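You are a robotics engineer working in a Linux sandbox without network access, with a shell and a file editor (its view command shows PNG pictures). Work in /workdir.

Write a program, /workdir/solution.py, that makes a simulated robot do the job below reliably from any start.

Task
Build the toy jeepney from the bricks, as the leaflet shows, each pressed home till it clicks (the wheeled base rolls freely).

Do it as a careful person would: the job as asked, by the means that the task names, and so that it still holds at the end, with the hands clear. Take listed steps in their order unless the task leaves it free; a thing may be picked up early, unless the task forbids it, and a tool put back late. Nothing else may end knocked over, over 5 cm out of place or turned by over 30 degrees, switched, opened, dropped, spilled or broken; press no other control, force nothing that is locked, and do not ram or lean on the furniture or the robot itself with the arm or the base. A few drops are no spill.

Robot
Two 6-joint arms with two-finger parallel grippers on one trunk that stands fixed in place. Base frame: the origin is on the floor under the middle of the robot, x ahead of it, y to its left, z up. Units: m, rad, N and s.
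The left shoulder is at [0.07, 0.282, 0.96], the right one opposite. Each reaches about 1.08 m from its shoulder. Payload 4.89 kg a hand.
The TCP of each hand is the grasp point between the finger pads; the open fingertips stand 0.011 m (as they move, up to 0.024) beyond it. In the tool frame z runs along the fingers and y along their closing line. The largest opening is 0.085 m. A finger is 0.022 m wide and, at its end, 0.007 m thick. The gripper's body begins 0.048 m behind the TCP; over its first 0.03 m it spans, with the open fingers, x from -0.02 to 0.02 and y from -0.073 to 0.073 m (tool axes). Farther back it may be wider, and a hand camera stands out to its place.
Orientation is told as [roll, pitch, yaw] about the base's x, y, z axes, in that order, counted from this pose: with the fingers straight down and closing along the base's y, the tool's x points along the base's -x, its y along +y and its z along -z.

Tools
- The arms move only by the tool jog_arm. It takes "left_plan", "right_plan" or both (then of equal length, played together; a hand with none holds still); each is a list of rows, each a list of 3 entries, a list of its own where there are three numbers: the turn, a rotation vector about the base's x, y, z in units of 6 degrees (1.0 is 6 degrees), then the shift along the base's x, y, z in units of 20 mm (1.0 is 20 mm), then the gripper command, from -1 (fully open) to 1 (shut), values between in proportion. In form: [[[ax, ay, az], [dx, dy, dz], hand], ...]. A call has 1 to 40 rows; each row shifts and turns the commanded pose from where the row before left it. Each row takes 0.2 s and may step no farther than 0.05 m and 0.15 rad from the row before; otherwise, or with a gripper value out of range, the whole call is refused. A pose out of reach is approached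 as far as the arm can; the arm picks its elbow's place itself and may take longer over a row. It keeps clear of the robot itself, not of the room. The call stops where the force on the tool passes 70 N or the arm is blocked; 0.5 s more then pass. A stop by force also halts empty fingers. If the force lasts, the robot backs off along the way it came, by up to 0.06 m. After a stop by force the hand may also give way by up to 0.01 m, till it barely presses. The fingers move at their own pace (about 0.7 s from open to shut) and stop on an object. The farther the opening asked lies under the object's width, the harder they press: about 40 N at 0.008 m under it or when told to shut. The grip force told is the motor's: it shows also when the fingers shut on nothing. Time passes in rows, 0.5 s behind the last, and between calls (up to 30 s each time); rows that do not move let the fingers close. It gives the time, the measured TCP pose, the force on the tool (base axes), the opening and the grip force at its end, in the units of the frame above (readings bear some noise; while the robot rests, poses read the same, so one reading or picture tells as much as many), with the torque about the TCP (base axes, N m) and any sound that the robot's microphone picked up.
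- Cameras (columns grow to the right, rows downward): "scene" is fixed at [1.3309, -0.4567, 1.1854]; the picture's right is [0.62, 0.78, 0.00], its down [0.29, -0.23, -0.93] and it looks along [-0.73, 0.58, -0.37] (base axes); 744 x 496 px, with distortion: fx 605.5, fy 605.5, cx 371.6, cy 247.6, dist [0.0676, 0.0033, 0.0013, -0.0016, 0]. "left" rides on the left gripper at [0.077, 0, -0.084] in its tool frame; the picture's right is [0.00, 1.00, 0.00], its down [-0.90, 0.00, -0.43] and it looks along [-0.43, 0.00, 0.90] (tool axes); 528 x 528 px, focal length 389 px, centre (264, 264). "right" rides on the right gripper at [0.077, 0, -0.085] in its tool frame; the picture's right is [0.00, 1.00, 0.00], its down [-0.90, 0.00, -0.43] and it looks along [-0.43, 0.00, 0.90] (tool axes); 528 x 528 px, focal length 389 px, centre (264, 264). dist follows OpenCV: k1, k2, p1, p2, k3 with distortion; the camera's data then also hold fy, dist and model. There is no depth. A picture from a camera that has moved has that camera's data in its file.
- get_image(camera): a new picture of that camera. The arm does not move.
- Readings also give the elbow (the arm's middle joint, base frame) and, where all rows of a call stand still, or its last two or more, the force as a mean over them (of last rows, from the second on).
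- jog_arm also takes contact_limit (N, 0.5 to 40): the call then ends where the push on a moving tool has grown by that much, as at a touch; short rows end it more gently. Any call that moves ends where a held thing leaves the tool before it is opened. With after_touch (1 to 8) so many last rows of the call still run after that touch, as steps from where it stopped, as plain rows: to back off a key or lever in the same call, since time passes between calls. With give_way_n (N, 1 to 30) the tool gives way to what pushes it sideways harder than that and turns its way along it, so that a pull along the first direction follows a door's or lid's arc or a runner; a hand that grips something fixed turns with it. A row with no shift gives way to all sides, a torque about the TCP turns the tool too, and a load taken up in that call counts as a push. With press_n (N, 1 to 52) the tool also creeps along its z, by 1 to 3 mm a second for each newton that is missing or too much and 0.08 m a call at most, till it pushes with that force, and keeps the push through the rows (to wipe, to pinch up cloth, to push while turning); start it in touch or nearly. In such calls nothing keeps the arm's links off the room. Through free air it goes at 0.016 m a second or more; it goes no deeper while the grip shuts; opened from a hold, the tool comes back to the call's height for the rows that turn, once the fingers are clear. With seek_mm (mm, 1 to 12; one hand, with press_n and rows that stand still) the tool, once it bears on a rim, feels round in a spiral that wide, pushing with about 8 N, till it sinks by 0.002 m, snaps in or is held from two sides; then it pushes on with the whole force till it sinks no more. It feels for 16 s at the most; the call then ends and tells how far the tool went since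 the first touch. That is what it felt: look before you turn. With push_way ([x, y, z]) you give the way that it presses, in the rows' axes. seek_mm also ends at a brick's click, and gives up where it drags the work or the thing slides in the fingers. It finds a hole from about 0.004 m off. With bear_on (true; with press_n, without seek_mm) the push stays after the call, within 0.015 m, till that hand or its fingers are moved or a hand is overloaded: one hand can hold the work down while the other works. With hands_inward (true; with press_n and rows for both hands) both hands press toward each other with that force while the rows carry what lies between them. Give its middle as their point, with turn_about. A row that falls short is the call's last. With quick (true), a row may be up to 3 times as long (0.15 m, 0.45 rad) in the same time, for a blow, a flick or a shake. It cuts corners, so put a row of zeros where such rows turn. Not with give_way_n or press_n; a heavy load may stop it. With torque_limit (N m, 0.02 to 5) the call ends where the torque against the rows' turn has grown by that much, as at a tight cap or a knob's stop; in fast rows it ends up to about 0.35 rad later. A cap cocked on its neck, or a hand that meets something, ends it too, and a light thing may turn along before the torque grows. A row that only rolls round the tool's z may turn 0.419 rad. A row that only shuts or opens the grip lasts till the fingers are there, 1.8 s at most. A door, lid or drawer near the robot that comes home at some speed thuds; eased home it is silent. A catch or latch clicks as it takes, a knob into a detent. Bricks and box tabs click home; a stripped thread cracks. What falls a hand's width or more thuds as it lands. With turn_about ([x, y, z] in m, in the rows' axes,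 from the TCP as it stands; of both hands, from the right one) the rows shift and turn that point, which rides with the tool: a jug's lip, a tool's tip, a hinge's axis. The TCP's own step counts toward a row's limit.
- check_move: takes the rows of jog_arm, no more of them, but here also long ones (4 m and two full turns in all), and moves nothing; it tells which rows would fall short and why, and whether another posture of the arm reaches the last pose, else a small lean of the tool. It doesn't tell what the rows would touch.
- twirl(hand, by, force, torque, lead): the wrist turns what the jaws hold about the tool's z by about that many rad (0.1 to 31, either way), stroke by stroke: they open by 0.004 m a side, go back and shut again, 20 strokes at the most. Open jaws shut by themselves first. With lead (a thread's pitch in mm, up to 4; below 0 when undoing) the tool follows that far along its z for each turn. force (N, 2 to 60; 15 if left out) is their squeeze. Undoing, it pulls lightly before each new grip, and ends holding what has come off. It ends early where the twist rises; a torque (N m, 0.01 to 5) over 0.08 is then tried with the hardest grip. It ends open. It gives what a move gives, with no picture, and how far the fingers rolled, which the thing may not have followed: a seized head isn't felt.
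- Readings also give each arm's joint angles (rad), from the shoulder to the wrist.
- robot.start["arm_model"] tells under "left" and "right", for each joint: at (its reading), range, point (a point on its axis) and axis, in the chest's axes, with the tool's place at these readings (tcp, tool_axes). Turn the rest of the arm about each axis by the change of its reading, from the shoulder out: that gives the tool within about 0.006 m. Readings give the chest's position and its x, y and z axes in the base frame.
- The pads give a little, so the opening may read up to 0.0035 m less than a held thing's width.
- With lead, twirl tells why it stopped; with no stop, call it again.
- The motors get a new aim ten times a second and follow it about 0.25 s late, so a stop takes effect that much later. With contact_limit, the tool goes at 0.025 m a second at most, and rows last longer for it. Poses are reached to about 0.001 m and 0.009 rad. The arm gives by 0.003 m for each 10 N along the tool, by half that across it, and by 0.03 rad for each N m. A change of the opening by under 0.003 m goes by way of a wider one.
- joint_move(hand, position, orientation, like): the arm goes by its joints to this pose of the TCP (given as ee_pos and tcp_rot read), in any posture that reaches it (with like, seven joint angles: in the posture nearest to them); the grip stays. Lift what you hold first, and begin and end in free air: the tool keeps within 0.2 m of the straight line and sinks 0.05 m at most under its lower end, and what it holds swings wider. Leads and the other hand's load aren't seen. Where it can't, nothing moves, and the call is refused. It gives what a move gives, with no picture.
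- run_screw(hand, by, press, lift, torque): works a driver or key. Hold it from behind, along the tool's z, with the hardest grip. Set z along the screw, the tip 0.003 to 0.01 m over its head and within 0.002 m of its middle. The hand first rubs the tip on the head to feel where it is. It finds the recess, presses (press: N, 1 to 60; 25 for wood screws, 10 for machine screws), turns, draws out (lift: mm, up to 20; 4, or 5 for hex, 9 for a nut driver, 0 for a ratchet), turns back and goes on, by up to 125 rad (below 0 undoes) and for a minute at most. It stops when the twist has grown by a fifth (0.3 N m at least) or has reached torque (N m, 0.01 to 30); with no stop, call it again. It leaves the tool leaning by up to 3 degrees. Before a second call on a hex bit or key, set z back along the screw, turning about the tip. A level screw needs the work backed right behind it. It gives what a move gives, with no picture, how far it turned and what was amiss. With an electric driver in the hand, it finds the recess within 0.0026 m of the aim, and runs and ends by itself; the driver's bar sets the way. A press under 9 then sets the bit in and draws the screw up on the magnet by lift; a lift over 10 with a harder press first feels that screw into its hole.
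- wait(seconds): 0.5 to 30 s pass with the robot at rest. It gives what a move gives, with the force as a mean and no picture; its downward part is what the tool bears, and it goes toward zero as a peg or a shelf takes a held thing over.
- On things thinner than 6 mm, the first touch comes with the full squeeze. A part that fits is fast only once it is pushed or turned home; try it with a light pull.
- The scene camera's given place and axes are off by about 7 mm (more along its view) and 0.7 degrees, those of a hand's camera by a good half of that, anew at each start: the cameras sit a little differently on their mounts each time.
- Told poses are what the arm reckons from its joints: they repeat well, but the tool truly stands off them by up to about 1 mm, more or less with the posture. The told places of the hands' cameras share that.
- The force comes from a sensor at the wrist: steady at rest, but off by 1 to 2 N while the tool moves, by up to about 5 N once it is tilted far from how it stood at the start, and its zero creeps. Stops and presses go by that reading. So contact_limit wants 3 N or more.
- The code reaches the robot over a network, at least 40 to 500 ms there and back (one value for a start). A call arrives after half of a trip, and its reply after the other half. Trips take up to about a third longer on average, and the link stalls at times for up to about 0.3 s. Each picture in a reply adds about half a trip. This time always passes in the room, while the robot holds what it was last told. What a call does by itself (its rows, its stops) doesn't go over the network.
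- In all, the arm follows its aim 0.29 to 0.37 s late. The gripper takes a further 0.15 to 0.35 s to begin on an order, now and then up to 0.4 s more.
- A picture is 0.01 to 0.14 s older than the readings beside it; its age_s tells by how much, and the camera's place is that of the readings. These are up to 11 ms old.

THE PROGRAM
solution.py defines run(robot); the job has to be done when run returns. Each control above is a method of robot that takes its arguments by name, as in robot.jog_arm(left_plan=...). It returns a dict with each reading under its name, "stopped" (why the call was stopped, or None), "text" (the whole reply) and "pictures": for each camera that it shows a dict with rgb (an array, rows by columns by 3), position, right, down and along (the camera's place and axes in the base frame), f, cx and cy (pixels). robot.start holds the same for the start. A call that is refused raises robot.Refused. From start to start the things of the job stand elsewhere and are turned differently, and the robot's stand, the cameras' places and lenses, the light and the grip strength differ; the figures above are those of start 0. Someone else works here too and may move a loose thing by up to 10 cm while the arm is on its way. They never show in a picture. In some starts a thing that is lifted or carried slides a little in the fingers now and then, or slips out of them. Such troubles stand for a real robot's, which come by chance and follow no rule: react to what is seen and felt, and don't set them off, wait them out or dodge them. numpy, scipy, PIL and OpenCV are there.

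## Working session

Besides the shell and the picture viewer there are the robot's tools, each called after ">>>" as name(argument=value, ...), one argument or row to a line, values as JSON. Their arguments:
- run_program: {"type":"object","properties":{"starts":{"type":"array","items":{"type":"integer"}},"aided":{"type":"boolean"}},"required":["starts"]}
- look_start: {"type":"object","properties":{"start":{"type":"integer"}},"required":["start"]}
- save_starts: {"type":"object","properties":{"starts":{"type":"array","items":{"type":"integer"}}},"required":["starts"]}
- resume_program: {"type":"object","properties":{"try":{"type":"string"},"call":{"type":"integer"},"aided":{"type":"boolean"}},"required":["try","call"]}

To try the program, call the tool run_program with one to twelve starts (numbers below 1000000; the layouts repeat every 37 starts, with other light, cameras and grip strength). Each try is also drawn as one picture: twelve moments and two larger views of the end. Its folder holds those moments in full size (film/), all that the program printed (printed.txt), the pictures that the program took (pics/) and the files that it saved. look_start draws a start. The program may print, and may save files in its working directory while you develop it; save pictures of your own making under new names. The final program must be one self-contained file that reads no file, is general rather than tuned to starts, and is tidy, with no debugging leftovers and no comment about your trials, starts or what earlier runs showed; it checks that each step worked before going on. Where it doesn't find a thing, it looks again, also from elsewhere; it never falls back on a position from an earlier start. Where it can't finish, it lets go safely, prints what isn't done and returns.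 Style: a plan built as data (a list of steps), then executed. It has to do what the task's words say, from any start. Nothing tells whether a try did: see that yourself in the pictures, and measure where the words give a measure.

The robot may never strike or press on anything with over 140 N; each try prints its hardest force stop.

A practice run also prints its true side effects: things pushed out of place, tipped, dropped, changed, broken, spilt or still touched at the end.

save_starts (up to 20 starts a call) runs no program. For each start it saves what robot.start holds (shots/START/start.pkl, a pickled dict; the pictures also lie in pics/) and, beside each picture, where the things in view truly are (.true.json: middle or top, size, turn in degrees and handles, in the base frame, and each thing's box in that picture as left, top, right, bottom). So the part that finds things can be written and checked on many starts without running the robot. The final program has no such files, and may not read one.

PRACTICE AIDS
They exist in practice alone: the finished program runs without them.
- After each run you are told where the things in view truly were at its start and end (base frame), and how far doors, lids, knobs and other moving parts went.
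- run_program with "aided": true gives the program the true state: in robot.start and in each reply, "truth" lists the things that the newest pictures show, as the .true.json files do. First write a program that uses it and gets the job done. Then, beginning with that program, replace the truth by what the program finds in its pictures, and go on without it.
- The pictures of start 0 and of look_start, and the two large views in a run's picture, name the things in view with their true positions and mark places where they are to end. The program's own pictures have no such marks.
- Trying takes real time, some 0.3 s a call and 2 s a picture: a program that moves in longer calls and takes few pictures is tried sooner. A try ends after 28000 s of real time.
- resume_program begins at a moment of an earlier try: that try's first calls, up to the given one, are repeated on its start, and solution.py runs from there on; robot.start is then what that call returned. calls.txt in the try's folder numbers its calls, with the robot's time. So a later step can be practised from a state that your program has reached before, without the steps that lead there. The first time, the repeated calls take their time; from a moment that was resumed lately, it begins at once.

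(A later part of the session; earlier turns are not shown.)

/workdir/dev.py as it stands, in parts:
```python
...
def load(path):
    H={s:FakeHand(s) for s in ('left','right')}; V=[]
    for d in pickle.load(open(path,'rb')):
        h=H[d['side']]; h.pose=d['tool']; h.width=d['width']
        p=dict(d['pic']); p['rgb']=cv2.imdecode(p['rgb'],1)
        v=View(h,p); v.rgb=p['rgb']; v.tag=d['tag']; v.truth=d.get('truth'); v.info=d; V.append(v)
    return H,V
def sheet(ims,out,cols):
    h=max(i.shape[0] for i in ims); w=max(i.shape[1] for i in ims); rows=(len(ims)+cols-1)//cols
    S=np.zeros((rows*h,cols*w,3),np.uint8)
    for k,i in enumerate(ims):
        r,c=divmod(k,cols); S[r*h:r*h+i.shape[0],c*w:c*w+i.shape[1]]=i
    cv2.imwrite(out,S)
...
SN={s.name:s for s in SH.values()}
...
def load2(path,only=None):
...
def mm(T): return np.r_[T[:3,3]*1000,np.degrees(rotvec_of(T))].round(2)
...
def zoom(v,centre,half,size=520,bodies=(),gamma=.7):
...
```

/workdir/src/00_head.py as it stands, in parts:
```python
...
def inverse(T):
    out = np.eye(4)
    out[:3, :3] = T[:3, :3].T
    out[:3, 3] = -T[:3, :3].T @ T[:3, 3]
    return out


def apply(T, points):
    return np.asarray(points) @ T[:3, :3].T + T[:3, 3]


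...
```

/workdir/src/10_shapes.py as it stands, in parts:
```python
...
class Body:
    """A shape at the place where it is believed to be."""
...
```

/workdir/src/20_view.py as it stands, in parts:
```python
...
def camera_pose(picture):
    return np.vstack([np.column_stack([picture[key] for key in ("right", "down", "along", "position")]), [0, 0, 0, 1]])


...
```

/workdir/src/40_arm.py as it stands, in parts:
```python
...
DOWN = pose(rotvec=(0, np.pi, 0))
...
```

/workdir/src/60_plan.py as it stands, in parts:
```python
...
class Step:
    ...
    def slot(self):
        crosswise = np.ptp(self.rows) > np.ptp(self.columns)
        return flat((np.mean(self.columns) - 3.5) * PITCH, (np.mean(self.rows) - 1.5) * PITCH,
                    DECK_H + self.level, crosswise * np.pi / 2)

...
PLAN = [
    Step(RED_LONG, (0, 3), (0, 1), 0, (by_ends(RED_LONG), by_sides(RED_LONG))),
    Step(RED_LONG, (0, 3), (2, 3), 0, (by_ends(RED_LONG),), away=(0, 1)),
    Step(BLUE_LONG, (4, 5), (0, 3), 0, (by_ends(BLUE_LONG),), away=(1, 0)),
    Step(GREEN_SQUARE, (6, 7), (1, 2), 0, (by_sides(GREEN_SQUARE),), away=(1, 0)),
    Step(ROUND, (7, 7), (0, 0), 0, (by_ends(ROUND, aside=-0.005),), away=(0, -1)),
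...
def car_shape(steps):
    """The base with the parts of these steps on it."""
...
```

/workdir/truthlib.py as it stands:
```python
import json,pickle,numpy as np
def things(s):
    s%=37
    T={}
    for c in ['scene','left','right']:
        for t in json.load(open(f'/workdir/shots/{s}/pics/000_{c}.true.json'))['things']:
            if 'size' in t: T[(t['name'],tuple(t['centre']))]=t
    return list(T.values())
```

```bash
cd /workdir; cat src/20_view.py src/25_fit.py src/40_arm.py src/18_colour.py; cat dev_hooks.py brief.sh seat.sh build.sh
```

```text
# ---------------------------------------------------------------- pictures

def camera_pose(picture):
    return np.vstack([np.column_stack([picture[key] for key in ("right", "down", "along", "position")]), [0, 0, 0, 1]])


class View:
    """One picture of a hand's camera, with the place it was taken from."""

    def __init__(self, hand, picture):
        self.hand, self.opening, self.told = hand, hand.width, camera_pose(picture)
        self.tool = self.told @ inverse(hand.told_mount)
        self.focal = picture["f"]
        self.middle = np.array([picture["cx"], picture["cy"]]) - 0.5
        self.smooth = cv2.GaussianBlur(picture["rgb"].astype(np.float32), (0, 0), 0.7)
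        self.log = np.log(self.smooth + 6)
        self.maps = {}

    @property
    def camera(self):
        return self.told @ self.hand.mount

    def project(self, points):
        local = apply(inverse(self.camera), points)
        return local[..., :2] / np.maximum(local[..., 2:], 1e-3) * self.focal + self.middle

    def ray(self, pixel):
        return self.camera[:3, :3] @ np.append((np.asarray(pixel) - self.middle) / self.focal, 1)

    def on_plane(self, pixel, z):
        eye, ray = self.camera[:3, 3], self.ray(pixel)
        return eye + ray * (z - eye[2]) / min(ray[2], -1e-3)

    def shows(self, body, margin=20):
        return np.abs(self.project(body.middle) - self.middle).max() < self.middle[0] + margin

    def is_close(self, body):
        return np.linalg.norm(body.middle - self.camera[:3, 3]) < 0.27

    def may_hide(self, other, body):
        sight = [b.middle - self.camera[:3, 3] for b in (other, body)]
        spread = sum((np.linalg.norm(b.shape.size) / 2 + 0.01) / np.linalg.norm(s) for b, s in zip((other, body), sight))
        return other is not body and np.linalg.norm(unit(sight[0]) - unit(sight[1])) < spread

    def outline(self, corner_sets):
        """Mask of the pixels covered by convex bodies, each given by its corners."""
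        mask = np.zeros(self.log.shape[:2], np.uint8)
        for corners in corner_sets:
            pixels = np.clip(self.project(corners), -4000, 4000)
            cv2.fillConvexPoly(mask, cv2.convexHull(np.round(pixels * 8).astype(np.int32)), 1, shift=3)
        return mask

    @property
    def free(self):
        """Mask of the pixels that the hand's own fingers leave free."""
        key = ("free", self.hand.mount.tobytes())
        if key not in self.maps:
            margin = self.hand.doubt
            boxes = finger_boxes(self.opening) + [((-0.015, -0.075, -0.08), (0.015, 0.075, -0.050))]
            corners = [apply(self.tool, box_surface(np.subtract(low, margin), np.add(high, margin), 1))
                       for low, high in boxes]
            self.maps[key] = 1 - self.outline(corners)
        return self.maps[key]

    def colour(self, name):
        """How clearly each pixel is of the named colour, or of one of several, from 1 to -1."""
        if " " in name:
            return np.max([self.colour(one) for one in name.split()], axis=0)
        if name not in self.maps:
            relative = self.log - self.hand.mat_colour
            if name in COLOUR_TABLES:
                cells = (relative[..., ::2] - relative[..., 1:2] + COLOUR_RANGE) / COLOUR_STEP
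                image = cv2.remap(COLOUR_TABLES[name], cells.astype(np.float32), None, cv2.INTER_LINEAR,
                                  borderMode=cv2.BORDER_REPLICATE)
                if name != "grey":
                    stud_gap = np.ones((int(0.005 * self.focal / max(self.told[2, 3] - MAT_Z, 0.12)) * 2 + 1,) * 2)
                    image = np.maximum(image, cv2.morphologyEx(image, cv2.MORPH_CLOSE, stud_gap).clip(None, 0.2))
                self.maps[name] = image
            else:
                likely = np.interp(relative.mean(axis=2), *GREY_LIGHTNESS[name])
                self.maps[name] = np.minimum(self.colour("grey"), likely).astype(np.float32)
        return self.maps[name]

    def lookup(self, image, pixels):
        """The values of an image at the nearest pixels, and which of these can be seen."""
        u, v = np.moveaxis(np.round(pixels).astype(int), -1, 0)
        rows, columns = image.shape[:2]
        inside = (u >= 0) & (u < columns) & (v >= 0) & (v < rows)
        u, v = np.clip(u, 0, columns - 1), np.clip(v, 0, rows - 1)
        return image[v, u], inside & (self.free[v, u] > 0)


# ---------------------------------------------------------------- fitting shapes to pictures

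MOUNT_SPREADS = np.array([0.005, 0.005, 0.005, 0.01, 0.01, 0.01])


def hidden_by(planes, points, eye):
    """Which points have one of the convex solids between them and eye."""
    hidden = np.zeros(len(points), bool)
    at_eye = planes[..., :3] @ eye + planes[..., 3] + 0.0002
    for faces, far in zip(planes, at_eye):
        near = points @ faces[:, :3].T + faces[:, 3] + 0.0002
        crossing = near / np.where(near == far, 1e-12, near - far)
        enter = np.where(near > 0, np.where(far < 0, crossing, 2), 0).max(axis=1)
        leave = np.where((near <= 0) & (far > 0), crossing, 1).min(axis=1)
        hidden |= enter < leave
    return hidden


class Sighting:
    """The edge points of a body that one view shows, and where the picture has them."""

    def __init__(self, body, view, hiders=(), fine=True):
        self.body, self.view = body, view
        eye = apply(inverse(body.pose), view.camera[:3, 3])
        points, tangents, is_fine = body.shape.edges_from(eye)
        self.scale = view.focal / np.linalg.norm(eye - body.shape.middle)
        pixels = view.project(apply(body.pose, points))
        keep = view.lookup(view.free, pixels)[1] & (pixels.min(axis=1) > 3) & (pixels.max(axis=1) < len(view.free) - 4)
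        if not fine:
            keep &= ~is_fine
        keep[keep] = ~hidden_by(body.shape.planes, points[keep], eye)
        for other in hiders:
            if keep.any() and view.may_hide(other, body):
                local = inverse(other.pose)
                keep[keep] = ~hidden_by(other.shape.planes, apply(local @ body.pose, points[keep]),
                                        apply(local, view.camera[:3, 3]))
        self.points, self.tangents, self.fine = points[keep], tangents[keep], is_fine[keep]

    def place(self):
        world = apply(self.body.pose, self.points)
        self.pixels = self.view.project(world)
        along = unit(self.view.project(world + 1e-4 * self.tangents @ self.body.pose[:3, :3].T) - self.pixels)
        self.normals = np.c_[along[:, 1], -along[:, 0]]

    def keep(self, which):
        self.points, self.tangents, self.fine = self.points[which], self.tangents[which], self.fine[which]
        self.place()

    def profile(self, image, offsets):
        """The image across each edge point, averaged a little along the edge."""
        along = np.c_[-self.normals[:, 1], self.normals[:, 0]]
        where = self.pixels[:, None] + offsets[:, None] * self.normals[:, None]
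        return sum(cv2.remap(image, (where + k * along[:, None]).astype(np.float32), None, cv2.INTER_LINEAR,
                             borderMode=cv2.BORDER_REPLICATE) for k in (-1, 0, 1)) / 3

    def pick(self, response, offsets, reach):
        """Takes the best peak of each row as the place of that edge point."""
        peak = np.zeros_like(response, bool)
        peak[:, 1:-1] = (response[:, 1:-1] >= response[:, :-2]) & (response[:, 1:-1] > response[:, 2:])
        merit = peak * response * np.exp(-0.5 * (offsets / reach) ** 2)
        best, row = np.clip(merit.argmax(axis=1), 1, len(offsets) - 2), np.arange(len(response))
        left, top, right = (response[row, best + k] for k in (-1, 0, 1))
        shift = np.clip(0.5 * (left - right) / np.minimum(left - 2 * top + right, -1e-9), -1, 1)
        self.offsets = offsets[best] + shift * (offsets[1] - offsets[0])
        self.targets = self.pixels + self.offsets[:, None] * self.normals
        self.weights = np.where(merit.max(axis=1) > 0, np.clip(top, 0, 1), 0)

    def match_outline(self, reach):
        """Matches the body's outline with the border of its colour."""
        self.place()
        if len(self.points):
            mask = self.view.outline([apply(self.body.pose, corners) for corners in self.body.shape.hulls])
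            before, after = self.profile(mask.astype(np.float32), np.array([-2.0, 2.0])).T
            on_outline = np.abs(before - after) > 0.6
            self.keep(on_outline)
            self.normals *= np.sign(before - after)[on_outline, None]
        if not len(self.points):
            return False
        width = int(np.clip(0.003 * self.scale, 3, 8))
        offsets = np.arange(-round(1.5 * reach) - width, round(1.5 * reach) + width + 1.0)
        colour = self.profile(self.view.colour(self.body.shape.colour), offsets)
        step = ndimage.correlate1d(colour, np.r_[np.ones(width), 0, -np.ones(width)] / (2 * width), axis=1)
        self.pick(step[:, width:-width], offsets[width:-width], reach)
        return True

    def match_edges(self, reach):
        """Matches each edge point with the nearest strong change of colour."""
        self.place()
        if not len(self.points):
            return False
        offsets = np.arange(-np.ceil(2 * reach) - 1, np.ceil(2 * reach) + 1.1, 0.5)
        colours = self.profile(self.view.smooth, offsets)
        change = np.linalg.norm(colours[:, 2:] - colours[:, :-2], axis=2)
        contrast = change / (0.12 * np.linalg.norm(colours, axis=2).mean(axis=1, keepdims=True) + 6)
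        self.pick(contrast, offsets[1:-1], reach)
        return True

    def equations(self, tolerance):
        """Weighted misfits in pixels, and their slopes for a move of the body and of the camera."""
        camera, world = self.view.camera, apply(self.body.pose, self.points)
        local = apply(inverse(camera), world)
        misfit = np.sum((self.targets - self.view.project(world)) * self.normals, axis=1)
        slope = np.c_[self.normals, -np.sum(self.normals * local[:, :2], axis=1) / local[:, 2]]
        slope *= self.view.focal / local[:, 2:]
        outer = slope @ camera[:3, :3].T
        weight = np.sqrt(self.weights / (1 + (misfit / tolerance) ** 2) ** 2)[:, None] / (3 * tolerance)
        return (weight[:, 0] * misfit, weight * np.c_[outer, np.cross(world - self.body.middle, outer)],
                -weight * np.c_[slope, np.cross(local, slope)])


@dataclass
class Belief:
    """What is known of a body's pose beforehand: spreads of shift and turn along the axes of frame."""
    pose: np.ndarray
    spreads: tuple
    frame: np.ndarray = field(default_factory=lambda: np.eye(4))

    def equations(self, body):
        axes = np.kron(np.eye(2), self.frame[:3, :3].T) / np.array(self.spreads)[:, None]
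        gap = np.r_[apply(self.pose, body.shape.middle) - body.middle, rotvec_of(self.pose @ inverse(body.pose))]
        return axes @ gap, axes


def nudge(body, twist):
    middle = body.middle
    body.pose = turned(body.pose, twist[3:])
    body.pose = shifted(body.pose, middle + twist[:3] - body.middle)


def fit(beliefs, views, stages, hiders=(), hands=()):
    """Moves bodies, and the camera mounts of hands, till the bodies lie on the pictures.

    beliefs maps each body to its Belief; a stage is ("outline" or "edges", reach in metres).
    """
    slot = {thing: np.arange(6) + 6 * k for k, thing in enumerate([*beliefs, *hands])}
    for how, reach in stages:
        sightings = []
        for body, view in itertools.product(beliefs, views):
            if view.shows(body):
                seen = Sighting(body, view, hiders, fine=how == "edges" and view.is_close(body))
                pixels = max(reach * seen.scale, 1.0)
                if seen.match_outline(pixels) if how == "outline" else seen.match_edges(pixels):
                    sightings.append((seen, pixels))
        for share in (0.8, 0.5, 0.35):
            terms = [(slot[body], *belief.equations(body)) for body, belief in beliefs.items()]
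            terms += [(slot[hand], -np.r_[hand.mount[:3, 3], rotvec_of(hand.mount)] / MOUNT_SPREADS,
                       np.diag(1 / MOUNT_SPREADS)) for hand in hands]
            for seen, pixels in sightings:
                misfit, by_body, by_mount = seen.equations(share * pixels)
                if seen.view.hand in hands:
                    terms.append((np.r_[slot[seen.body], slot[seen.view.hand]], misfit, np.c_[by_body, by_mount]))
                else:
                    terms.append((slot[seen.body], misfit, by_body))
            stiffness, pull = np.zeros((6 * len(slot),) * 2), np.zeros(6 * len(slot))
            for where, misfit, slopes in terms:
                stiffness[np.ix_(where, where)] += slopes.T @ slopes
                pull[where] += slopes.T @ misfit
            step = np.linalg.solve(stiffness, pull)
            for body in beliefs:
                nudge(body, step[slot[body]])
            for hand in hands:
                hand.mount = hand.mount @ pose(*step[slot[hand]].reshape(2, 3))
# ---------------------------------------------------------------- arms

DOWN = pose(rotvec=(0, np.pi, 0))
UPPER_ARM, FOREARM, WRIST_SIDE, WRIST_LINK, HAND_LENGTH = 0.425, 0.392, 0.134, 0.100, 0.242
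MAX_OPENING = 0.085
MAX_STRETCH, MAX_ROLL = 0.811, 3.03


def hand_down(position, yaw=0.0):
    return flat(*position, yaw) @ DOWN


def tip_length(opening):
    """How far the fingertips stand beyond the TCP: they swing forward as they close."""
    return np.sqrt(0.0575 ** 2 - (opening / 2 - 0.0055) ** 2) - 0.033


def finger_boxes(opening):
    """The fingers as boxes (low corner, high corner) in the tool frame."""
    tip, boxes = tip_length(opening), []
    for width, thick, near, far in ((0.011, 0.007, 0.0, 0.007), (0.011, 0.0135, 0.006, 0.038),
                                    (0.015, 0.030, 0.038, 0.058)):
        for side in (1, -1):
            y = sorted((side * opening / 2, side * (opening / 2 + thick)))
            boxes.append(((-width, y[0], tip - far), (width, y[1], tip - near)))
    return boxes


BODY_BOXES = [((-0.020, -0.073, -0.093), (0.020, 0.073, -0.046)),
              ((-0.058, -0.038, -0.130), (0.040, 0.038, -0.082)),
              ((0.040, -0.020, -0.122), (0.103, 0.020, -0.080))]


def box_surface(low, high, spacing):
    axes = [np.linspace(a, b, int(np.ceil((b - a) / spacing)) + 1) for a, b in zip(low, high)]
    grid = np.stack(np.meshgrid(*axes), -1).reshape(-1, 3)
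    return grid[(np.isclose(grid, low) | np.isclose(grid, high)).any(axis=1)]


BODY_POINTS = np.vstack([box_surface(*box, 0.02) for box in BODY_BOXES])


@functools.lru_cache(256)
def finger_points(opening):
    return np.vstack([box_surface(*box, spacing) for box, spacing in
                      zip(finger_boxes(opening), (0.004, 0.004, 0.007, 0.007, 0.011, 0.011))])


class Kinematics:
    """Closed-form posture of one arm (elbow up) for a pose of its tool."""

    def __init__(self, start, side):
        self.sign = 1 if side == "left" else -1
        self.origin = np.add(start["chest position"], start["arm_model"][side]["point"][0])

    def solve(self, T):
        """Whether T is reached, the arm's stretch, the wrist's roll, and balls round the links."""
        z = T[:3, 2]
        wrist = T[:3, 3] - HAND_LENGTH * z - self.origin
        radius = max(np.hypot(*wrist[:2]), WRIST_SIDE + 1e-6)
        heading = np.arctan2(wrist[1], wrist[0]) + self.sign * np.arcsin(WRIST_SIDE / radius)
        out = np.array([np.cos(heading), np.sin(heading), 0])
        across = np.array([-out[1], out[0], 0])
        link = unit(np.cross(z, across))
        knuckle = wrist - WRIST_LINK * link
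        reach, height = knuckle @ out, knuckle[2]
        stretch = np.hypot(reach, height)
        roll = np.arctan2(link @ T[:3, 1], -link @ T[:3, 0])
        reached = 0.30 < stretch < MAX_STRETCH and abs(z @ across) < 0.9 and abs(roll) < MAX_ROLL
        lift = np.arccos(np.clip((UPPER_ARM ** 2 + stretch ** 2 - FOREARM ** 2)
                                 / (2 * UPPER_ARM * stretch), -1, 1)) + np.arctan2(height, reach)
        elbow = UPPER_ARM * (np.cos(lift) * out + [0, 0, np.sin(lift)])
        forearm_end = reach * out + [0, 0, height]
        links = ((elbow, forearm_end, 0.055), (forearm_end, knuckle, 0.065), (knuckle, wrist, 0.062),
                 (wrist, wrist + 0.12 * z, 0.046))
        balls = np.array([[*(self.origin + a + t * (b - a)), r]
                          for a, b, r in links for t in np.linspace(0.2, 1, 5)])
        return reached, stretch, roll, balls

    def path(self, a, b, step=0.04, turn=0.13):
        """Poses on the straight line from a to b; the wrist rolls the way its range allows."""
        roll_a, roll_b = self.solve(a)[2], self.solve(b)[2]
        swing = turn_between(a[:3, 2], b[:3, 2])
        count = max(1, int(np.ceil(np.linalg.norm(b[:3, 3] - a[:3, 3]) / step)))
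        while True:
            poses = [a]
            for t in np.arange(1, count) / count:
                T = shifted(turned(a, t * swing), t * (b[:3, 3] - a[:3, 3]))
                roll = wrap(roll_a + t * (roll_b - roll_a) - self.solve(T)[2])
                poses.append(T @ pose(rotvec=(0, 0, roll)))
            poses.append(b)
            widest = max(np.linalg.norm(rotvec_of(q @ p.T)) for p, q in itertools.pairwise(
                T[:3, :3] for T in poses))
            if widest <= turn or count > 200:
                return poses[1:]
            count = max(count + 1, int(count * widest / turn))


# ---------------------------------------------------------------- colours

# Where each colour lies in the plane of (log red/green, log blue/green), the mat being at (0, 0).
# Shade leaves these ratios alone; gloss draws them toward grey along the given line.
COLOUR_LINES = {
    "ground": [(0.0, 0.0), (0.09, -0.09), (0.12, -0.19)],
    "grey": [(-0.06, 0.10), (-0.11, 0.21)],
    "red": [(0.35, 0.08), (1.0, 0.02), (2.5, -0.05)],
    "orange": [(0.33, -0.11), (0.50, -0.33), (0.62, -0.80), (0.70, -2.5)],
    "yellow": [(0.17, -0.33), (0.24, -0.70), (0.28, -2.5)],
    "green": [(-0.30, -0.04), (-0.70, -0.33), (-2.5, -0.80)],
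    "blue": [(-0.12, 0.42), (-0.30, 0.68), (-0.80, 0.92), (-2.5, 1.1)],
}
# How well a grey pixel's lightness (log, against the mat) suits white and dark plastic.
GREY_LIGHTNESS = {"white": ((-0.9, -0.6, -0.2, 0.05), (-1, 0.25, 0.35, 1)),
                  "dark": ((-0.6, -0.3, 0.1, 0.3), (1, 0.6, 0.3, -1))}
COLOUR_STEP, COLOUR_RANGE = 0.01, 2.5


def colour_tables():
    """For each colour, a table from 1 (clearly this colour) to -1 (clearly another)."""
    cells, distance = round(2 * COLOUR_RANGE / COLOUR_STEP), {}
    for name, line in COLOUR_LINES.items():
        image = np.ones((cells, cells), np.uint8)
        cv2.polylines(image, [np.round(np.add(line, COLOUR_RANGE) / COLOUR_STEP).astype(np.int32)], False, 0)
        distance[name] = ndimage.distance_transform_edt(image).astype(np.float32) * COLOUR_STEP
    return {name: np.clip((np.min([d for other, d in distance.items() if other != name], axis=0) - own) / 0.07, -1, 1)
            for name, own in distance.items()}


COLOUR_TABLES = colour_tables()


import pickle,time,traceback
np.set_printoptions(suppress=True,precision=1,linewidth=200)
SHOTS=[]; TAG=['']; LOG=open('log.txt','w'); NOW=[0]
def _picture(self):
    r=self.listen(self.robot.get_image(camera=self.side)); p=dict(r['pictures'][self.side]); v=View(self,p)
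    p['rgb']=cv2.imencode('.png',p['rgb'])[1]; v.number=len(SHOTS)
    SHOTS.append(dict(tag=TAG[0],side=self.side,pic=p,tool=self.pose,width=self.width,truth=r.get('truth'),mount=self.mount,mat_colour=self.mat_colour,told_mount=self.told_mount,
        held=self.held and self.held.shape.name,hold=self.hold,done=len(BUILDER[0].done),
        bodies=[(b.shape.name,b.pose) for b in BUILDER[0].room.bodies] if BUILDER[0].room else []))
    v.truth=r.get('truth')
    return v
Hand.picture=_picture
BUILDER=[None]; _init=Builder.__init__
def _binit(self,robot): BUILDER[0]=self; _init(self,robot)
Builder.__init__=_binit
def mm(T): return np.r_[T[:3,3]*1000,np.degrees(rotvec_of(T))].round(1)
def log(*a): print('%5.0f'%NOW[0],*a,file=LOG,flush=True)
def heard(h,options):
    NOW[0]=h.reading['t']
    L=[l[:150] for l in h.reading['text'].split('\n') if l and not l.startswith(('left_','right_','chest','t:','left joints','right joints'))]
    L=[l.replace('the force on the tool changed by as much as was asked; the commanded pose now lies on the row\'s line, as far along as the tool got'[:60],'touch')[:60] if 'changed by as much' in l else l for l in L]
    L=[l[:l.index('touch')+5] if 'touch' in l and l.startswith('stopped in') else l for l in L]
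    if L: log('    >',' | '.join(L)[:130],'w %.1f'%(h.width*1000))
def against_truth(b,view):
    T=[t for t in view.truth or [] if 'size' in t and t['name'].split()[0]==('dark' if b.shape.name in('jeepney','wheeled base') else b.shape.name.split()[0])]
    if not T: return ''
    mid=lambda t:apply(b.pose,[0,0,t['size'][2]/2])
    t=min(T,key=lambda t:np.linalg.norm(mid(t)-t['centre']))
    return 'err %s tilt %d'%(((mid(t)-t['centre'])*1000).round(1),t['tilt'])
def save_room(B):
    pickle.dump(dict(mat=B.room.mat,leaflet=B.room.leaflet,bodies=[(b.shape.name,b.pose,b.score) for b in B.room.bodies],start={k:v for k,v in B.hands[0].robot.start.items() if k!='pictures'}),open('room.pkl','wb'))
    log('survey',len(B.room.bodies),'bodies; min score %.2f'%min(b.score for b in B.room.bodies),[mm(h.mount) for h in B.hands])
_run=run
def run(robot):
    try: _run(robot)
    except Exception: log(traceback.format_exc()); print(traceback.format_exc()[-300:])
    finally:
        pickle.dump(SHOTS,open('data.pkl','wb')); print('done',len(BUILDER[0].done),'cpu %.0f'%time.process_time())
#!/bin/bash
# brief.sh run-dir : the notable lines of a log
grep -E "STEP|TROUBLE|seek|found|move |final|survey|calibr|thud|Traceback|left the tool|stopped.*(force|block)" $1/log.txt | grep -v "touch" | sed -E 's/two-by-|one-by-//; s/ brick//; s/tool tilt/t/; s/ +/ /g' | cut -c1-${2:-150} | awk '/STEP/{printf "\n%s S%s:",$1,$3;next} /direct/{printf " [%s]",substr($(NF-3),1,1);next} {printf "\n    %s",$0}'; echo
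#!/bin/bash
# seat.sh run-dir from to
awk -v a=$2 -v b=$3 '$1>=a && $1<=b' $1/log.txt | grep -vE "touch w|eased|inspect|down \[|width" | sed -E 's/ +/ /g; s/\[ /[/g' | cut -c1-${4:-110}
#!/bin/bash
# ./build.sh dev [extra.py] | final
cd /workdir
if [ "$1" = final ]; then cat src/*.py | grep -v ' #D$' > solution.py; else cat src/*.py dev_hooks.py $2 > solution.py; fi
python3 -c "import ast;ast.parse(open('solution.py').read())" && wc -l solution.py
```

```bash
cd /workdir; ./brief.sh runs/017_start0 | head -60; cat dev.py
```

```text
     103 calibrated [0.79, 0.78, 0.79, 0.73, 0.7, 0.6, 0.61, 0.77]
     103 survey 15 bodies; min score 1.26 [array([ 2. , 4.1, 2.4, 0.2, -0.2, 0. ]), array([-4.1, -0.4, 3.1, -0.2, -0.2, 0.4])]
103 S0: [l]
165 S1: [l]
235 S2: [l]
383 S3: [l]
429 S4: [l]
463 S5:
     469 move yellow round left [800.8 213.1 729. 0. -0. 36.4] t 32 [l]
530 S6: [l]
     620 TROUBLE the green sloped did not go home [l]
676 S7: [l]
719 S8: [r]
813 S9: [l]
885 S10: [l]
947 S11: [l]
     1001 TROUBLE the yellow six plate did not go home
     1018 seek jeepney [0.6 0.1 0.8]
     1036 found [('jeepney', 1.55, 'err [ 0.5 0.8 -0.3] tilt 0')]
1075 S12:
     1090 move jeepney right [621.6 111.8 728.8 0. 0. 59.7] t 0 [l]
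1238 S13: [l]
     1325 final [0.62, 0.62, 0.74, 0.63, 0.48, 0.62, 0.62, 0.64, 0.68, 0.81, 0.65, 0.71, 0.72, 0.66, 0.69]
import glob,pickle,time,sys,os
for f in sorted(glob.glob('/workdir/src/*.py')):
    exec(compile(open(f).read(),f,'exec'))
from truthlib import things
np.set_printoptions(suppress=True,precision=3,linewidth=170)
class FakeHand:
    def __init__(s,side):
        s.side=side; s.mount=np.eye(4); s.doubt=0.005; s.mat_colour=None; s.told_mount=CAMERA_ON_TOOL
def load(path):
    H={s:FakeHand(s) for s in ('left','right')}; V=[]
    for d in pickle.load(open(path,'rb')):
        h=H[d['side']]; h.pose=d['tool']; h.width=d['width']
        p=dict(d['pic']); p['rgb']=cv2.imdecode(p['rgb'],1)
        v=View(h,p); v.rgb=p['rgb']; v.tag=d['tag']; v.truth=d.get('truth'); v.info=d; V.append(v)
    return H,V
def sheet(ims,out,cols):
    h=max(i.shape[0] for i in ims); w=max(i.shape[1] for i in ims); rows=(len(ims)+cols-1)//cols
    S=np.zeros((rows*h,cols*w,3),np.uint8)
    for k,i in enumerate(ims):
        r,c=divmod(k,cols); S[r*h:r*h+i.shape[0],c*w:c*w+i.shape[1]]=i
    cv2.imwrite(out,S)
SH={'dark grey wheeled base':BASE,'red two-by-four brick':RED_LONG,'blue two-by-four brick':BLUE_LONG,'green two-by-two brick':GREEN_SQUARE,'yellow round brick':ROUND,'green two-by-two sloped brick':SLOPE,'white one-by-four window frame':WINDOW,'yellow two-by-six building plate':PLATE,'orange two-by-two brick':ORANGE_SQUARE,'red one-by-two brick':RED_SHORT}
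def truths(V):
    T={}
    for v in V:
        for t in v.truth or []:
            if t['name'] in SH: T[t['name'],tuple(np.round(t['centre'],3))]=t
    return list(T.values())
def tbody(t): return Body(SH[t['name']],flat(*t['centre'][:2],t['foot_top_z'][0],np.radians(t['yaw'])))
def crop(v,bodies,half=None,size=400,hiders=(),fine=True,col=(255,0,255),centre=None):
    b=bodies[0]; c=v.project(b.middle if centre is None else centre)
    half=half or int(0.62*np.linalg.norm(b.shape.size)*v.focal/np.linalg.norm(b.middle-v.camera[:3,3]))+8
    k=size/(2*half); M=np.array([[k,0,size/2-k*c[0]],[0,k,size/2-k*c[1]]])
    im=cv2.warpAffine(v.rgb[...,::-1].astype(np.float32),M,(size,size),flags=cv2.INTER_CUBIC)
    im=np.clip(255*(np.clip(im,0,None)/max(np.percentile(im,99.5),1))**0.7,0,255).astype(np.uint8)
    for b in bodies:
        s=Sighting(b,v,hiders,fine); s.place()
        for p in s.pixels@M[:,:2].T+M[:,2]: cv2.circle(im,(int(p[0]*8),int(p[1]*8)),8,col,-1,cv2.LINE_AA,3)
    return im
RUNS={s:f'runs/010_start{s}/data.pkl' for s in (6,19,20,11,28,34,32,0)}; RUNS[27]='runs/009_start27/data.pkl'
def matcol(H,V):
    mat=find_mat([v for v in V if v.tag=='over'])[1]
    P=apply(mat,np.stack(np.meshgrid(np.linspace(-.29,.29,40),np.linspace(-.14,.14,20),[.009]),-1).reshape(-1,3))
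    for v in V:
        c,ok=v.lookup(v.log,v.project(P)); v.matc=np.median(c[ok],axis=0) if ok.sum()>10 else None
    for h in H.values(): h.mat_colour=np.median([v.matc for v in V if v.hand is h and v.matc is not None],axis=0)
    return mat
SN={s.name:s for s in SH.values()}
def loadcal(s):
    H,V=load(RUNS[s]); m,B,mat=pickle.load(open('cal.pkl','rb'))[s]
    for k in H: H[k].mount=m[k]
    matcol(H,V)
    return H,V,[Body(SN[n],p) for n,p in B],mat
def target_of(v,B):
    if not v.tag.startswith('close'): return [b for b in B if b.shape is BASE and v.tag=='calib']
    p=np.array(v.tag.split()[-2:],float)
    return [b for b in B if np.linalg.norm(b.middle[:2]-p)<0.01]
PAL=dict(red=(0,0,255),orange=(0,140,255),yellow=(0,255,255),green=(0,200,0),blue=(255,60,0),white=(255,255,255),dark=(200,0,200))
def labels(v):
    im=(v.rgb[...,::-1]*0.35).astype(np.float32)
    for k in ('dark','white','red','orange','yellow','green','blue'):
        w=np.clip(v.colour(k),0,1)[...,None]; im=im*(1-w)+w*np.array(PAL[k])
    im[(v.colour('dark')>0)&(v.colour('white')>0)]=(255,170,255)
    im[v.free==0]*=.3
    return im.astype(np.uint8)
INV=[RED_LONG]*2+[RED_SHORT,BLUE_LONG,GREEN_SQUARE,SLOPE,ORANGE_SQUARE]+[PLATE]*2+[ROUND]*2+[BASE]+[WINDOW]*3
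def compare(found,T,verbose=False):
    left=list(found); out=[]
    for t in T:
        c=[b for b in left if b.shape is SH[t['name']]]
        mid=lambda b:apply(b.pose,[0,0,t['size'][2]/2])
        b=min(c,key=lambda b:np.linalg.norm(mid(b)-t['centre'])) if c else None
        if b is None or np.linalg.norm(mid(b)-t['centre'])>0.02: print('   MISSING',t['name'],t['centre'],t['tilt']); continue
        left.remove(b); e=(mid(b)-t['centre'])*1000; k=b.shape.turns
        dy=0 if b.shape is ROUND else np.degrees(wrap(k*(yaw_of(b.pose)-np.radians(t['yaw'])))/k); dt=np.degrees(tilt_of(b.pose))-t['tilt']
        bad=np.linalg.norm(e)>2 or abs(dy)>3 or abs(dt)>3
        if bad or verbose or b.score<1.3: print('   ','BAD' if bad else '',b.shape.name,t['centre'],'e',e.round(1),'dyaw %.1f tilt %.0f/%d score %.2f'%(dy,np.degrees(tilt_of(b.pose)),t['tilt'],b.score))
    for b in left: print('   FALSE',b.shape.name,b.middle,'%.2f'%b.score)
def load2(path,only=None):
    V=[]; H={}
    D=pickle.load(open(path if path.endswith('pkl') else path+'/data.pkl','rb'))
    last={d['side']:d for d in D}
    for k,d in last.items():
        h=H[k]=FakeHand(k); h.mount=d['mount']; h.mat_colour=d['mat_colour']; h.told_mount=d['told_mount']; h.doubt=.002
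    for i,d in enumerate(D):
        if only is not None and i not in only: V.append(None); continue
        h=H[d['side']]; h.width=d['width']; p=dict(d['pic']); p['rgb']=cv2.imdecode(p['rgb'],1)
        v=View(h,p); v.rgb=p['rgb']; v.tag=d['tag']; v.truth=d.get('truth'); v.info=d; V.append(v)
    return H,V
def mm(T): return np.r_[T[:3,3]*1000,np.degrees(rotvec_of(T))].round(2)
def whole(v,bodies,hiders=(),size=800,cols=((255,0,255),(0,255,0),(255,255,0))):
    k=size/528; im=cv2.resize(v.rgb[...,::-1],(size,size),interpolation=cv2.INTER_CUBIC).astype(np.float32)
    im=np.clip(255*(np.clip(im,0,None)/max(np.percentile(im,99.5),1))**0.7,0,255).astype(np.uint8)
    im[cv2.resize(v.free,(size,size))==0,0]=140
    for i,b in enumerate(bodies):
        s=Sighting(b,v,list(hiders)+list(bodies),True); s.place()
        for p in (s.pixels+.5)*k-.5: cv2.circle(im,(int(p[0]*8),int(p[1]*8)),7,cols[i%3],-1,cv2.LINE_AA,3)
    return im
SN['jeepney']=None
def scene(v):
    d=v.info; B=[Body(SN[n] or car_shape(PLAN[:d['done']]),p) for n,p in d['bodies']]
    if d['held']: B.append(Body(SN[d['held']] or car_shape(PLAN[:d['done']]),v.tool@d['hold']))
    return B
def zoom(v,centre,half,size=520,bodies=(),gamma=.7):
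    c=v.project(np.array(centre)); k=size/(2*half); M=np.array([[k,0,size/2-k*c[0]],[0,k,size/2-k*c[1]]])
    im=cv2.warpAffine(v.rgb[...,::-1].astype(np.float32),M,(size,size),flags=cv2.INTER_CUBIC)
    im=np.clip(255*(np.clip(im,0,None)/max(np.percentile(im,99.5),1))**gamma,0,255).astype(np.uint8)
    for b in bodies:
        s=Sighting(b,v,bodies,True); s.place()
        for p in s.pixels@M[:,:2].T+M[:,2]: cv2.circle(im,(int(p[0]*8),int(p[1]*8)),7,(255,0,255),-1,cv2.LINE_AA,3)
    return im
```

```bash
cd /workdir; ./brief.sh runs/017_start19 | head -70
```

```text
     98 calibrated [0.6, 0.7, 0.65, 0.72, 0.69, 0.76, 0.81, 0.77]
     98 survey 15 bodies; min score 1.18 [array([ 1.5, 4.5, 2.1, -0.1, -0.2, 0. ]), array([-5.3, 0.1, -3.5, 0.1, -0. , 0.1])]
98 S0: [r]
192 S1: [r]
239 S2: [r]
353 S3: [r]
397 S4: [r]
     495 TROUBLE the yellow round does not go onto its studs [r]
     630 TROUBLE the yellow round does not go onto its studs [r]
     731 TROUBLE the car is no longer where it was [r]
     872 TROUBLE the yellow round does not go onto its studs [r]
948 S5: [r]
1015 S6: [r]
     1114 TROUBLE the green sloped does not go onto its studs [r]
     1243 TROUBLE the green sloped does not go onto its studs [r]
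     1366 TROUBLE the green sloped does not go onto its studs [r]
1485 S7: [r]
1540 S8: [r]
1669 S9:
     1689 move white window frame right [ 474.4 93.4 729. -0. 0. -103.3] t 44
     1698 TROUBLE the arm did not arrive (None)
     1730 move white window frame right [ 474.4 93.4 729. 0. 0. -103.2] t 44
     1742 TROUBLE the arm did not arrive (None)
     1774 move white window frame right [ 474.4 93.4 729. -0. 0. -103.2] t 44
     1786 TROUBLE the arm did not arrive (None)
     1816 move white window frame right [ 474.4 93.4 729. -0. -0. -103.3] t 44
     1825 TROUBLE the arm did not arrive (None)
     1854 move white window frame right [ 474.4 93.4 729. -0. -0. -103.2] t 44
     1864 TROUBLE the arm did not arrive (None)
     1892 move white window frame right [ 474.4 93.4 729. -0. -0. -103.3] t 44
     1902 TROUBLE the arm did not arrive (None)
     1931 move white window frame right [ 474.4 93.4 729. -0. 0. -103.2] t 44
     1943 TROUBLE the arm did not arrive (None)
     1971 move white window frame right [ 474.4 93.4 729. 0. -0. -103.2] t 44
     1980 TROUBLE the arm did not arrive (None)
     2009 move white window frame right [ 474.4 93.4 729. -0. -0. -103.2] t 44
     2020 TROUBLE the arm did not arrive (None)
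     2050 move white window frame right [ 474.4 93.4 729. -0. 0. -103.3] t 44
     2060 TROUBLE the arm did not arrive (None)
     2089 move white window frame right [ 474.4 93.4 729. 0. 0. -103.2] t 44
     2098 TROUBLE the arm did not arrive (None)
     2127 move white window frame right [ 474.4 93.4 729. 0. 0. -103.3] t 44
     2139 TROUBLE the arm did not arrive (None)
     2168 move white window frame right [ 474.4 93.4 729. 0. -0. -103.2] t 44
     2180 TROUBLE the arm did not arrive (None)
     2209 move white window frame right [ 474.4 93.4 729. -0. 0. -103.2] t 44
     2218 TROUBLE the arm did not arrive (None)
```

```bash
cd /workdir; ./seat.sh runs/017_start19 397 500 150; echo; ./seat.sh runs/017_start19 239 300 150
```

```text
 397 track 67 jeepney 0.71 [0.7 0.1 0. 0.1 -0. 0.2] 
 397 track 67 brick 0.66 [-0.1 0.5 0.7 -0.3 -0. 0.2] err [1.1 1.2 0.1] tilt 0
 397 offset [0.4 -0.2 0.6 -0.5 0. -0. ] side 0.4 high 0.6
 397 STEP 4 yellow round brick
 404 offset [-170.3 34.8 -31.8 0.1 0.1 -49.4] side 170.3 high -31.8
 404 move yellow round brick right direct tool tilt 0
 407 track 70 brick 0.63 [0. 0.1 -0. 0. 0. 0. ] err [0.2 0.6 -0.5] tilt 0
 414 track 71 brick 0.83 [-0.3 -0.3 0. 0.2 -0. -0. ] 
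 419 track 72 brick 0.74 [-0. -0.5 0.4 -0.5 0. 0. ] 
 419 track 72 jeepney 0.74 [-0.2 -0.3 0.1 0. 0. 0. ] 
 423 track 73 brick 0.75 [0. -0.2 0.2 -0.1 0. -0. ] 
 423 track 73 jeepney 0.67 [-0.1 -0.2 0. -0. 0. 0. ] err [0.8 -0.1 0.1] tilt 0
 428 lined up [-0.09, -0.24, -0.0] tol 0.35
 430 track 74 brick 0.76 [-0. -0.1 0.3 0.1 0. 0. ] 
 430 track 74 jeepney 0.68 [-1.1 0.7 0.1 0. 0. 0.7] err [0.6 0.5 0.1] tilt 0
 430 offset [1.8 -0.6 5. 0. 0.3 -0.8] side 1.8 high 5.0
 434 track 75 brick 0.73 [-0. -0.1 0.1 0.1 0. 0. ] 
 434 track 75 jeepney 0.68 [0. 0.1 -0.1 -0. -0. 0. ] err [0.5 0.5 0. ] tilt 0
 440 lined up [0.01, -0.12, -0.0] tol 0.39
 442 track 76 brick 0.77 [0. -0.1 0.2 0.2 0. 0. ] 
 442 track 76 jeepney 0.68 [-1.1 0.5 0.1 -0. -0. 0.8] err [0.4 0. 0.1] tilt 0
 442 offset [1.9 -0.5 5.3 0.2 -0. -0.7] side 1.9 high 5.3
 445 track 77 brick 0.71 [-0. -0.1 0.1 0.1 0. 0. ] 
 445 track 77 jeepney 0.68 [-0.8 0.3 -0.1 0. -0. 0.1] err [0.7 0.6 0. ] tilt 0
 453 lined up [-0.42, 0.05, -0.0] tol 0.46
 454 track 78 brick 0.75 [0. -0.1 0.2 0.1 -0. 0. ] 
 454 track 78 jeepney 0.68 [-1.3 1. -0. 0. -0.1 0.9] err [1.1 0.1 -0. ] tilt 0
 454 offset [2.7 -1.1 5.5 0.4 0.1 -0.7] side 2.7 high 5.5
 457 track 79 brick 0.77 [0. 0. 0.1 0.2 0. 0. ] 
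 457 track 79 jeepney 0.69 [-0.3 -0.2 -0. 0. 0. 0.1] err [1.1 -0.2 -0.1] tilt 0
 460 lined up [-0.18, 0.08, -0.0] tol 0.28
 462 track 80 brick 0.77 [-0. -0. 0.1 -0. 0. -0. ] 
 462 track 80 jeepney 0.65 [-2.4 1. 0.3 -0. 0.1 1. ] err [0.8 0.5 0.2] tilt 0
 462 offset [1.7 -0.9 5.9 -0.1 -0.2 -1.3] side 1.7 high 5.9
 465 track 81 brick 0.76 [0. -0.1 0.1 0. 0. -0. ] 
 465 track 81 jeepney 0.68 [-0.1 -0.1 -0.1 -0. 0. 0.1] err [0.8 0.5 0. ] tilt 0
 473 lined up [0.24, -0.22, 0.0] tol 0.43
 474 track 82 brick 0.79 [0. -0. 0.1 0.1 0. 0. ] 
 474 track 82 jeepney 0.66 [-1.9 1.4 0.1 0. -0. 1.8] err [0.6 0.7 0.2] tilt 0
 474 offset [1.7 -2. 6. 0.2 0.3 -1.5] side 2.0 high 6.0
 478 track 83 brick 0.79 [-0. 0. -0. 0.1 0. 0. ] 
 478 track 83 jeepney 0.67 [0. -0. 0.1 -0. -0. -0. ] err [0.6 0.7 0.2] tilt 0
 480 lined up [-0.17, -0.05, 0.0] tol 0.28
 482 track 84 brick 0.78 [-0. -0. 0. -0.1 0. -0. ] 
 482 track 84 jeepney 0.67 [-1.2 0.8 -0.3 0. 0. 0.8] err [0.4 0.2 -0.1] tilt 0
 482 offset [2.2 -1.1 6. 0. -0.1 -1.1] side 2.2 high 6.0
 485 track 85 brick 0.73 [-0. -0. -0. -0.1 0. -0. ] 
 485 track 85 jeepney 0.68 [-0.2 -0.2 0.2 -0. 0. 0. ] err [0.4 -0. 0.1] tilt 0
 491 lined up [-0.16, -0.05, 0.0] tol 0.39
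 493 track 86 brick 0.77 [0. 0. 0.1 0.3 0. 0. ] 
 493 track 86 jeepney 0.66 [-2.1 1. -0. 0. -0. 1. ] err [0.4 0.8 0.1] tilt 0
 493 offset [3. -1.4 6.1 0.7 -0.2 -1. ] side 3.0 high 6.1
 495 TROUBLE the yellow round brick does not go onto its studs

 239 track 38 jeepney 0.77 [-0.6 -0.1 -0.2 -0. 0. -0.1] 
 239 track 38 brick 0.74 [-0.5 0. -0.4 0.1 0. -0. ] 
 239 offset [0.2 -0.1 -0.3 0.1 -0.3 -0. ] side 0.2 high -0.3
 239 STEP 2 blue two-by-four brick
 246 offset [-95. -95.4 -32.2 0. 0.1 -40.6] side 119.8 high -32.2
 246 move blue two-by-four brick right direct tool tilt 0
 249 track 41 brick 0.85 [0. 0.1 -0. 0. -0. 0. ] 
 257 track 42 brick 0.80 [-0.3 -0.1 -0.4 0.3 -0.1 -0. ] 
 262 track 43 brick 0.70 [0. -0.1 0. -0.1 -0. -0. ] err [0.3 0.4 -0.7] tilt 0
 262 track 43 jeepney 0.70 [0.8 -0.4 0. -0. -0. -0. ] err [0.3 1.5 -0.3] tilt 0
 270 track 44 brick 0.72 [0. -0.1 0.3 0.3 -0. -0.1] 
 270 track 44 jeepney 0.71 [-0.2 0.1 0.3 -0.1 0. 0. ] 
 272 lined up [0.25, -0.18, -0.0] tol 0.32
 274 track 45 brick 0.71 [-0. 0.1 -0. 0.2 -0. -0. ] 
 274 track 45 jeepney 0.71 [0.6 -0.2 -0.1 -0. -0. 0. ] 
 274 offset [1.2 0.2 3.8 0.4 0. 0. ] side 1.3 high 3.8
 276 track 46 brick 0.73 [0.1 -0.1 0. -0.1 -0. -0. ] 
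 276 track 46 jeepney 0.72 [-0. 0.1 0.1 -0. -0. -0. ] 
 278 lined up [0.15, -0.2, -0.0] tol 0.28
 280 track 47 brick 0.72 [-0. 0.1 -0. 0.1 0. 0. ] 
 280 track 47 jeepney 0.71 [0.1 0.2 0.1 -0. 0. -0. ] 
 280 offset [1.3 0.2 3.8 -0. 0.1 -0. ] side 1.3 high 3.8
 282 track 48 brick 0.73 [0. -0.1 0. -0.1 -0. -0. ] 
 282 track 48 jeepney 0.71 [-0.2 -0.2 -0. -0. 0. -0. ] 
 284 lined up [-0.21, -0.18, -0.0] tol 0.32
 286 track 49 brick 0.71 [0. 0. 0. 0.1 0. 0. ] 
 286 track 49 jeepney 0.71 [-0.1 0.1 -0. -0. 0. 0. ] 
 286 offset [1. -0.9 3.9 0.4 -0.2 -0. ] side 1.0 high 3.9
 289 press 9 [0. -0.4 7.7] 0 sunk 0.0
 291 press 18 [-0.7 0.1 16.6] 0 sunk 0.2
 292 press 24 [-0.4 0.3 22. ] 0 sunk 0.4
 294 track 50 brick 0.70 [0. 0.1 0.2 0.7 0. 0. ] err [0.4 0.9 -0.5] tilt 0
 294 track 50 jeepney 0.65 [1.6 -0.3 -0.3 -0. -0.1 0. ] err [0.5 0.7 -0.3] tilt 0
 294 offset [1. -1.8 4.2 0.8 -0.2 0. ] side 1.8 high 4.2
 299 track 51 brick 0.71 [0. 0. 0.2 0.5 -0.1 -0. ] 
 299 track 51 jeepney 0.71 [-0.4 0.3 0.2 0. 0.1 -0. ] 
```

```bash
cd /workdir; cat > t22.py <<'E'
from dev import *
run,a,b,k=sys.argv[1],int(sys.argv[2]),int(sys.argv[3]),int(sys.argv[4])
D=pickle.load(open(run+'/data.pkl','rb'))
step=PLAN[k]
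for i in range(a,b):
    d,n=D[i],D[i+1]
    car=[p for nm,p in n['bodies'] if nm in('jeepney','wheeled base')][0]
    if n['hold'] is None: continue
    tool=camera_pose(d['pic'])@inverse(d['told_mount'])
    print(i,'tool in slot',mm(inverse(car@step.slot)@tool@inverse(DOWN)),'part',mm(inverse(car@step.slot)@tool@n['hold']),'tool-read',mm(inverse(d['tool'])@tool)[:3],'w %.1f'%(d['width']*1000))
E
python3 t22.py runs/017_start19 43 52 2; python3 t22.py runs/017_start19 72 86 4; head -c 600 runs/017_start19/calls.txt
```

```text
43 tool in slot [ 1.34 -1.46 64.65  0.03  0.47 90.2 ] part [ 0.9  -1.82 39.05 -0.13  0.2   0.18] tool-read [-0.04 -0.79 -0.15] w 63.7
44 tool in slot [ 1.12 -1.38 32.93 -0.09  0.42 90.18] part [ 0.75 -1.89  7.59  0.15  0.05  0.07] tool-read [-0.18 -1.07 -0.45] w 63.7
45 tool in slot [ 1.63  0.53 29.14 -0.07  0.39 90.18] part [1.25 0.17 3.76 0.42 0.03 0.03] tool-read [-0.19 -0.86 -0.06] w 63.7
46 tool in slot [ 1.65  0.53 33.32 -0.12  0.31 90.16] part [ 1.36  0.05  7.98  0.31 -0.08 -0.02] tool-read [-0.02 -1.22 -0.34] w 63.7
47 tool in slot [ 1.66  0.78 29.13 -0.35  0.83 90.15] part [ 1.26  0.19  3.77 -0.04  0.11 -0.03] tool-read [-0.15 -1.15 -0.32] w 63.7
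48 tool in slot [ 1.69  0.52 33.22 -0.41  0.82 90.18] part [ 1.31 -0.16  7.86 -0.18  0.02 -0.01] tool-read [-0.06 -0.93 -0.2 ] w 63.7
49 tool in slot [ 1.26 -0.52 29.23 -0.19  0.29 90.14] part [ 0.98 -0.94  3.92  0.41 -0.18 -0.02] tool-read [-0.18 -1.13 -0.16] w 63.7
50 tool in slot [ 1.29 -1.32 29.3  -0.42  0.52 90.17] part [ 1.02 -1.8   4.23  0.82 -0.17  0.02] tool-read [ 0.29 -1.04 -0.4 ] w 63.7
51 tool in slot [ 1.27 -0.66 28.8  -0.47  0.86 90.19] part [ 0.95 -1.23  3.9   1.08 -0.03  0.02] tool-read [ 0.29 -1.34 -0.29] w 63.7
72 tool in slot [ 1.83 -5.99 70.51 -0.34  0.29 89.97] part [ 1.57 -2.03 39.45 -0.63 -0.04 -0.03] tool-read [-1.04 -0.78 -0.39] w 15.5
73 tool in slot [ 1.71 -4.98 38.88 -0.09 -0.27 89.9 ] part [ 1.56 -0.97  8.09 -0.23 -0.23 -0.1 ] tool-read [-1.1  -0.64 -0.45] w 15.5
74 tool in slot [ 2.19 -4.59 35.5   0.39 -0.   89.21] part [ 1.8  -0.61  4.98  0.04  0.27 -0.79] tool-read [-0.86 -0.72 -0.39] w 15.5
75 tool in slot [ 2.2  -4.55 39.51  0.41  0.01 89.21] part [ 1.79 -0.69  9.11  0.13  0.29 -0.79] tool-read [-1.21 -0.82 -0.28] w 15.5
76 tool in slot [ 2.14 -4.22 35.5   0.06 -0.14 89.27] part [ 1.94 -0.5   5.29  0.19 -0.02 -0.73] tool-read [-0.67 -0.69 -0.39] w 15.5
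77 tool in slot [ 2.88 -4.46 39.52  0.05 -0.14 89.13] part [ 2.68 -0.86  9.45  0.3  -0.01 -0.87] tool-read [-0.82 -0.87 -0.22] w 15.5
78 tool in slot [ 2.93 -4.61 35.42  0.07 -0.04 89.29] part [ 2.7  -1.15  5.52  0.39  0.06 -0.71] tool-read [-0.94 -0.87 -0.12] w 15.5
79 tool in slot [ 2.96 -4.69 39.44  0.03 -0.03 89.2 ] part [ 2.74 -1.22  9.6   0.55  0.06 -0.8 ] tool-read [-0.94 -0.77 -0.3 ] w 15.5
80 tool in slot [ 1.74 -3.96 35.68 -0.7   0.22 88.72] part [ 1.69 -0.87  5.87 -0.11 -0.24 -1.28] tool-read [-0.85 -0.91 -0.54] w 15.5
81 tool in slot [ 1.64 -3.96 39.75 -0.74  0.15 88.66] part [ 1.65 -0.93 10.02 -0.08 -0.3  -1.34] tool-read [-1.11 -0.77 -0.15] w 15.5
82 tool in slot [ 1.99 -5.11 35.6  -0.16  0.41 88.49] part [ 1.73 -2.01  5.98  0.21  0.25 -1.51] tool-read [-0.99 -1.   -0.42] w 15.5
83 tool in slot [ 2.02 -5.06 39.63 -0.15  0.4  88.53] part [ 1.73 -1.95 10.    0.31  0.25 -1.47] tool-read [-0.82 -0.78 -0.53] w 15.5
84 tool in slot [ 2.33 -4.09 35.55 -0.57  0.31 88.91] part [ 2.17 -1.14  5.96  0.03 -0.06 -1.09] tool-read [-1.29 -0.94 -0.01] w 15.5
85 tool in slot [ 2.36 -4.22 39.74 -0.56  0.29 88.89] part [ 2.18 -1.3  10.14 -0.1  -0.05 -1.11] tool-read [-0.79 -0.79 -0.28] w 15.5
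1 1.4 s jog_arm
2 2.8 s jog_arm
3 5.6 s jog_arm
4 8.0 s jog_arm
5 8.2 s get_image
6 10.9 s jog_arm
7 11.1 s get_image
8 14.8 s jog_arm
9 17.0 s jog_arm
10 17.1 s get_image
11 19.8 s jog_arm
12 20.0 s get_image
13 25.1 s jog_arm
14 25.2 s get_image
15 29.4 s jog_arm
16 29.6 s get_image
17 32.8 s jog_arm
18 36.0 s jog_arm
19 36.2 s get_image
20 40.1 s jog_arm
21 40.3 s get_image
22 42.6 s jog_arm
23 42.8 s get_image
24 46.8 s jog_arm
25 46.9 s get_image
26 49.1 s jog_arm
27 49.3 s get_image
28 53.3 s jog_arm
29 53.4 s get_image
30 64.2 s jog_arm
31 64.4 s get_image
32 68.4 s jog_arm
33 68.5 s ge
```

```bash
cd /workdir; cat > t23.py <<'E'
from dev import *
run=sys.argv[1]; k=int(sys.argv[2]); half=int(sys.argv[3]); N=list(map(int,sys.argv[4:]))
H,V=load2(run,only=N+[n+1 for n in N]); ims=[]
for n in N:
    v=V[n]; d=V[n+1].info
    B=[Body(SN[nm] or car_shape(PLAN[:d['done']]),p) for nm,p in d['bodies']]
    car=[b for b in B if b.shape.name in('jeepney','wheeled base')][0]
    L=[car]+([Body(SN[d['held']],v.tool@d['hold'])] if d['held'] else [])
    ims.append(zoom(v,apply(car.pose,PLAN[k].slot[:3,3]+[0,0,.01]),half,560,L))
    ims.append(zoom(v,apply(car.pose,PLAN[k].slot[:3,3]+[0,0,.01]),half,560,[]))
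sheet(ims,'/tmp/z.png',2)
E
python3 t23.py runs/017_start19 4 130 73 74
```

```text
(no output)
```

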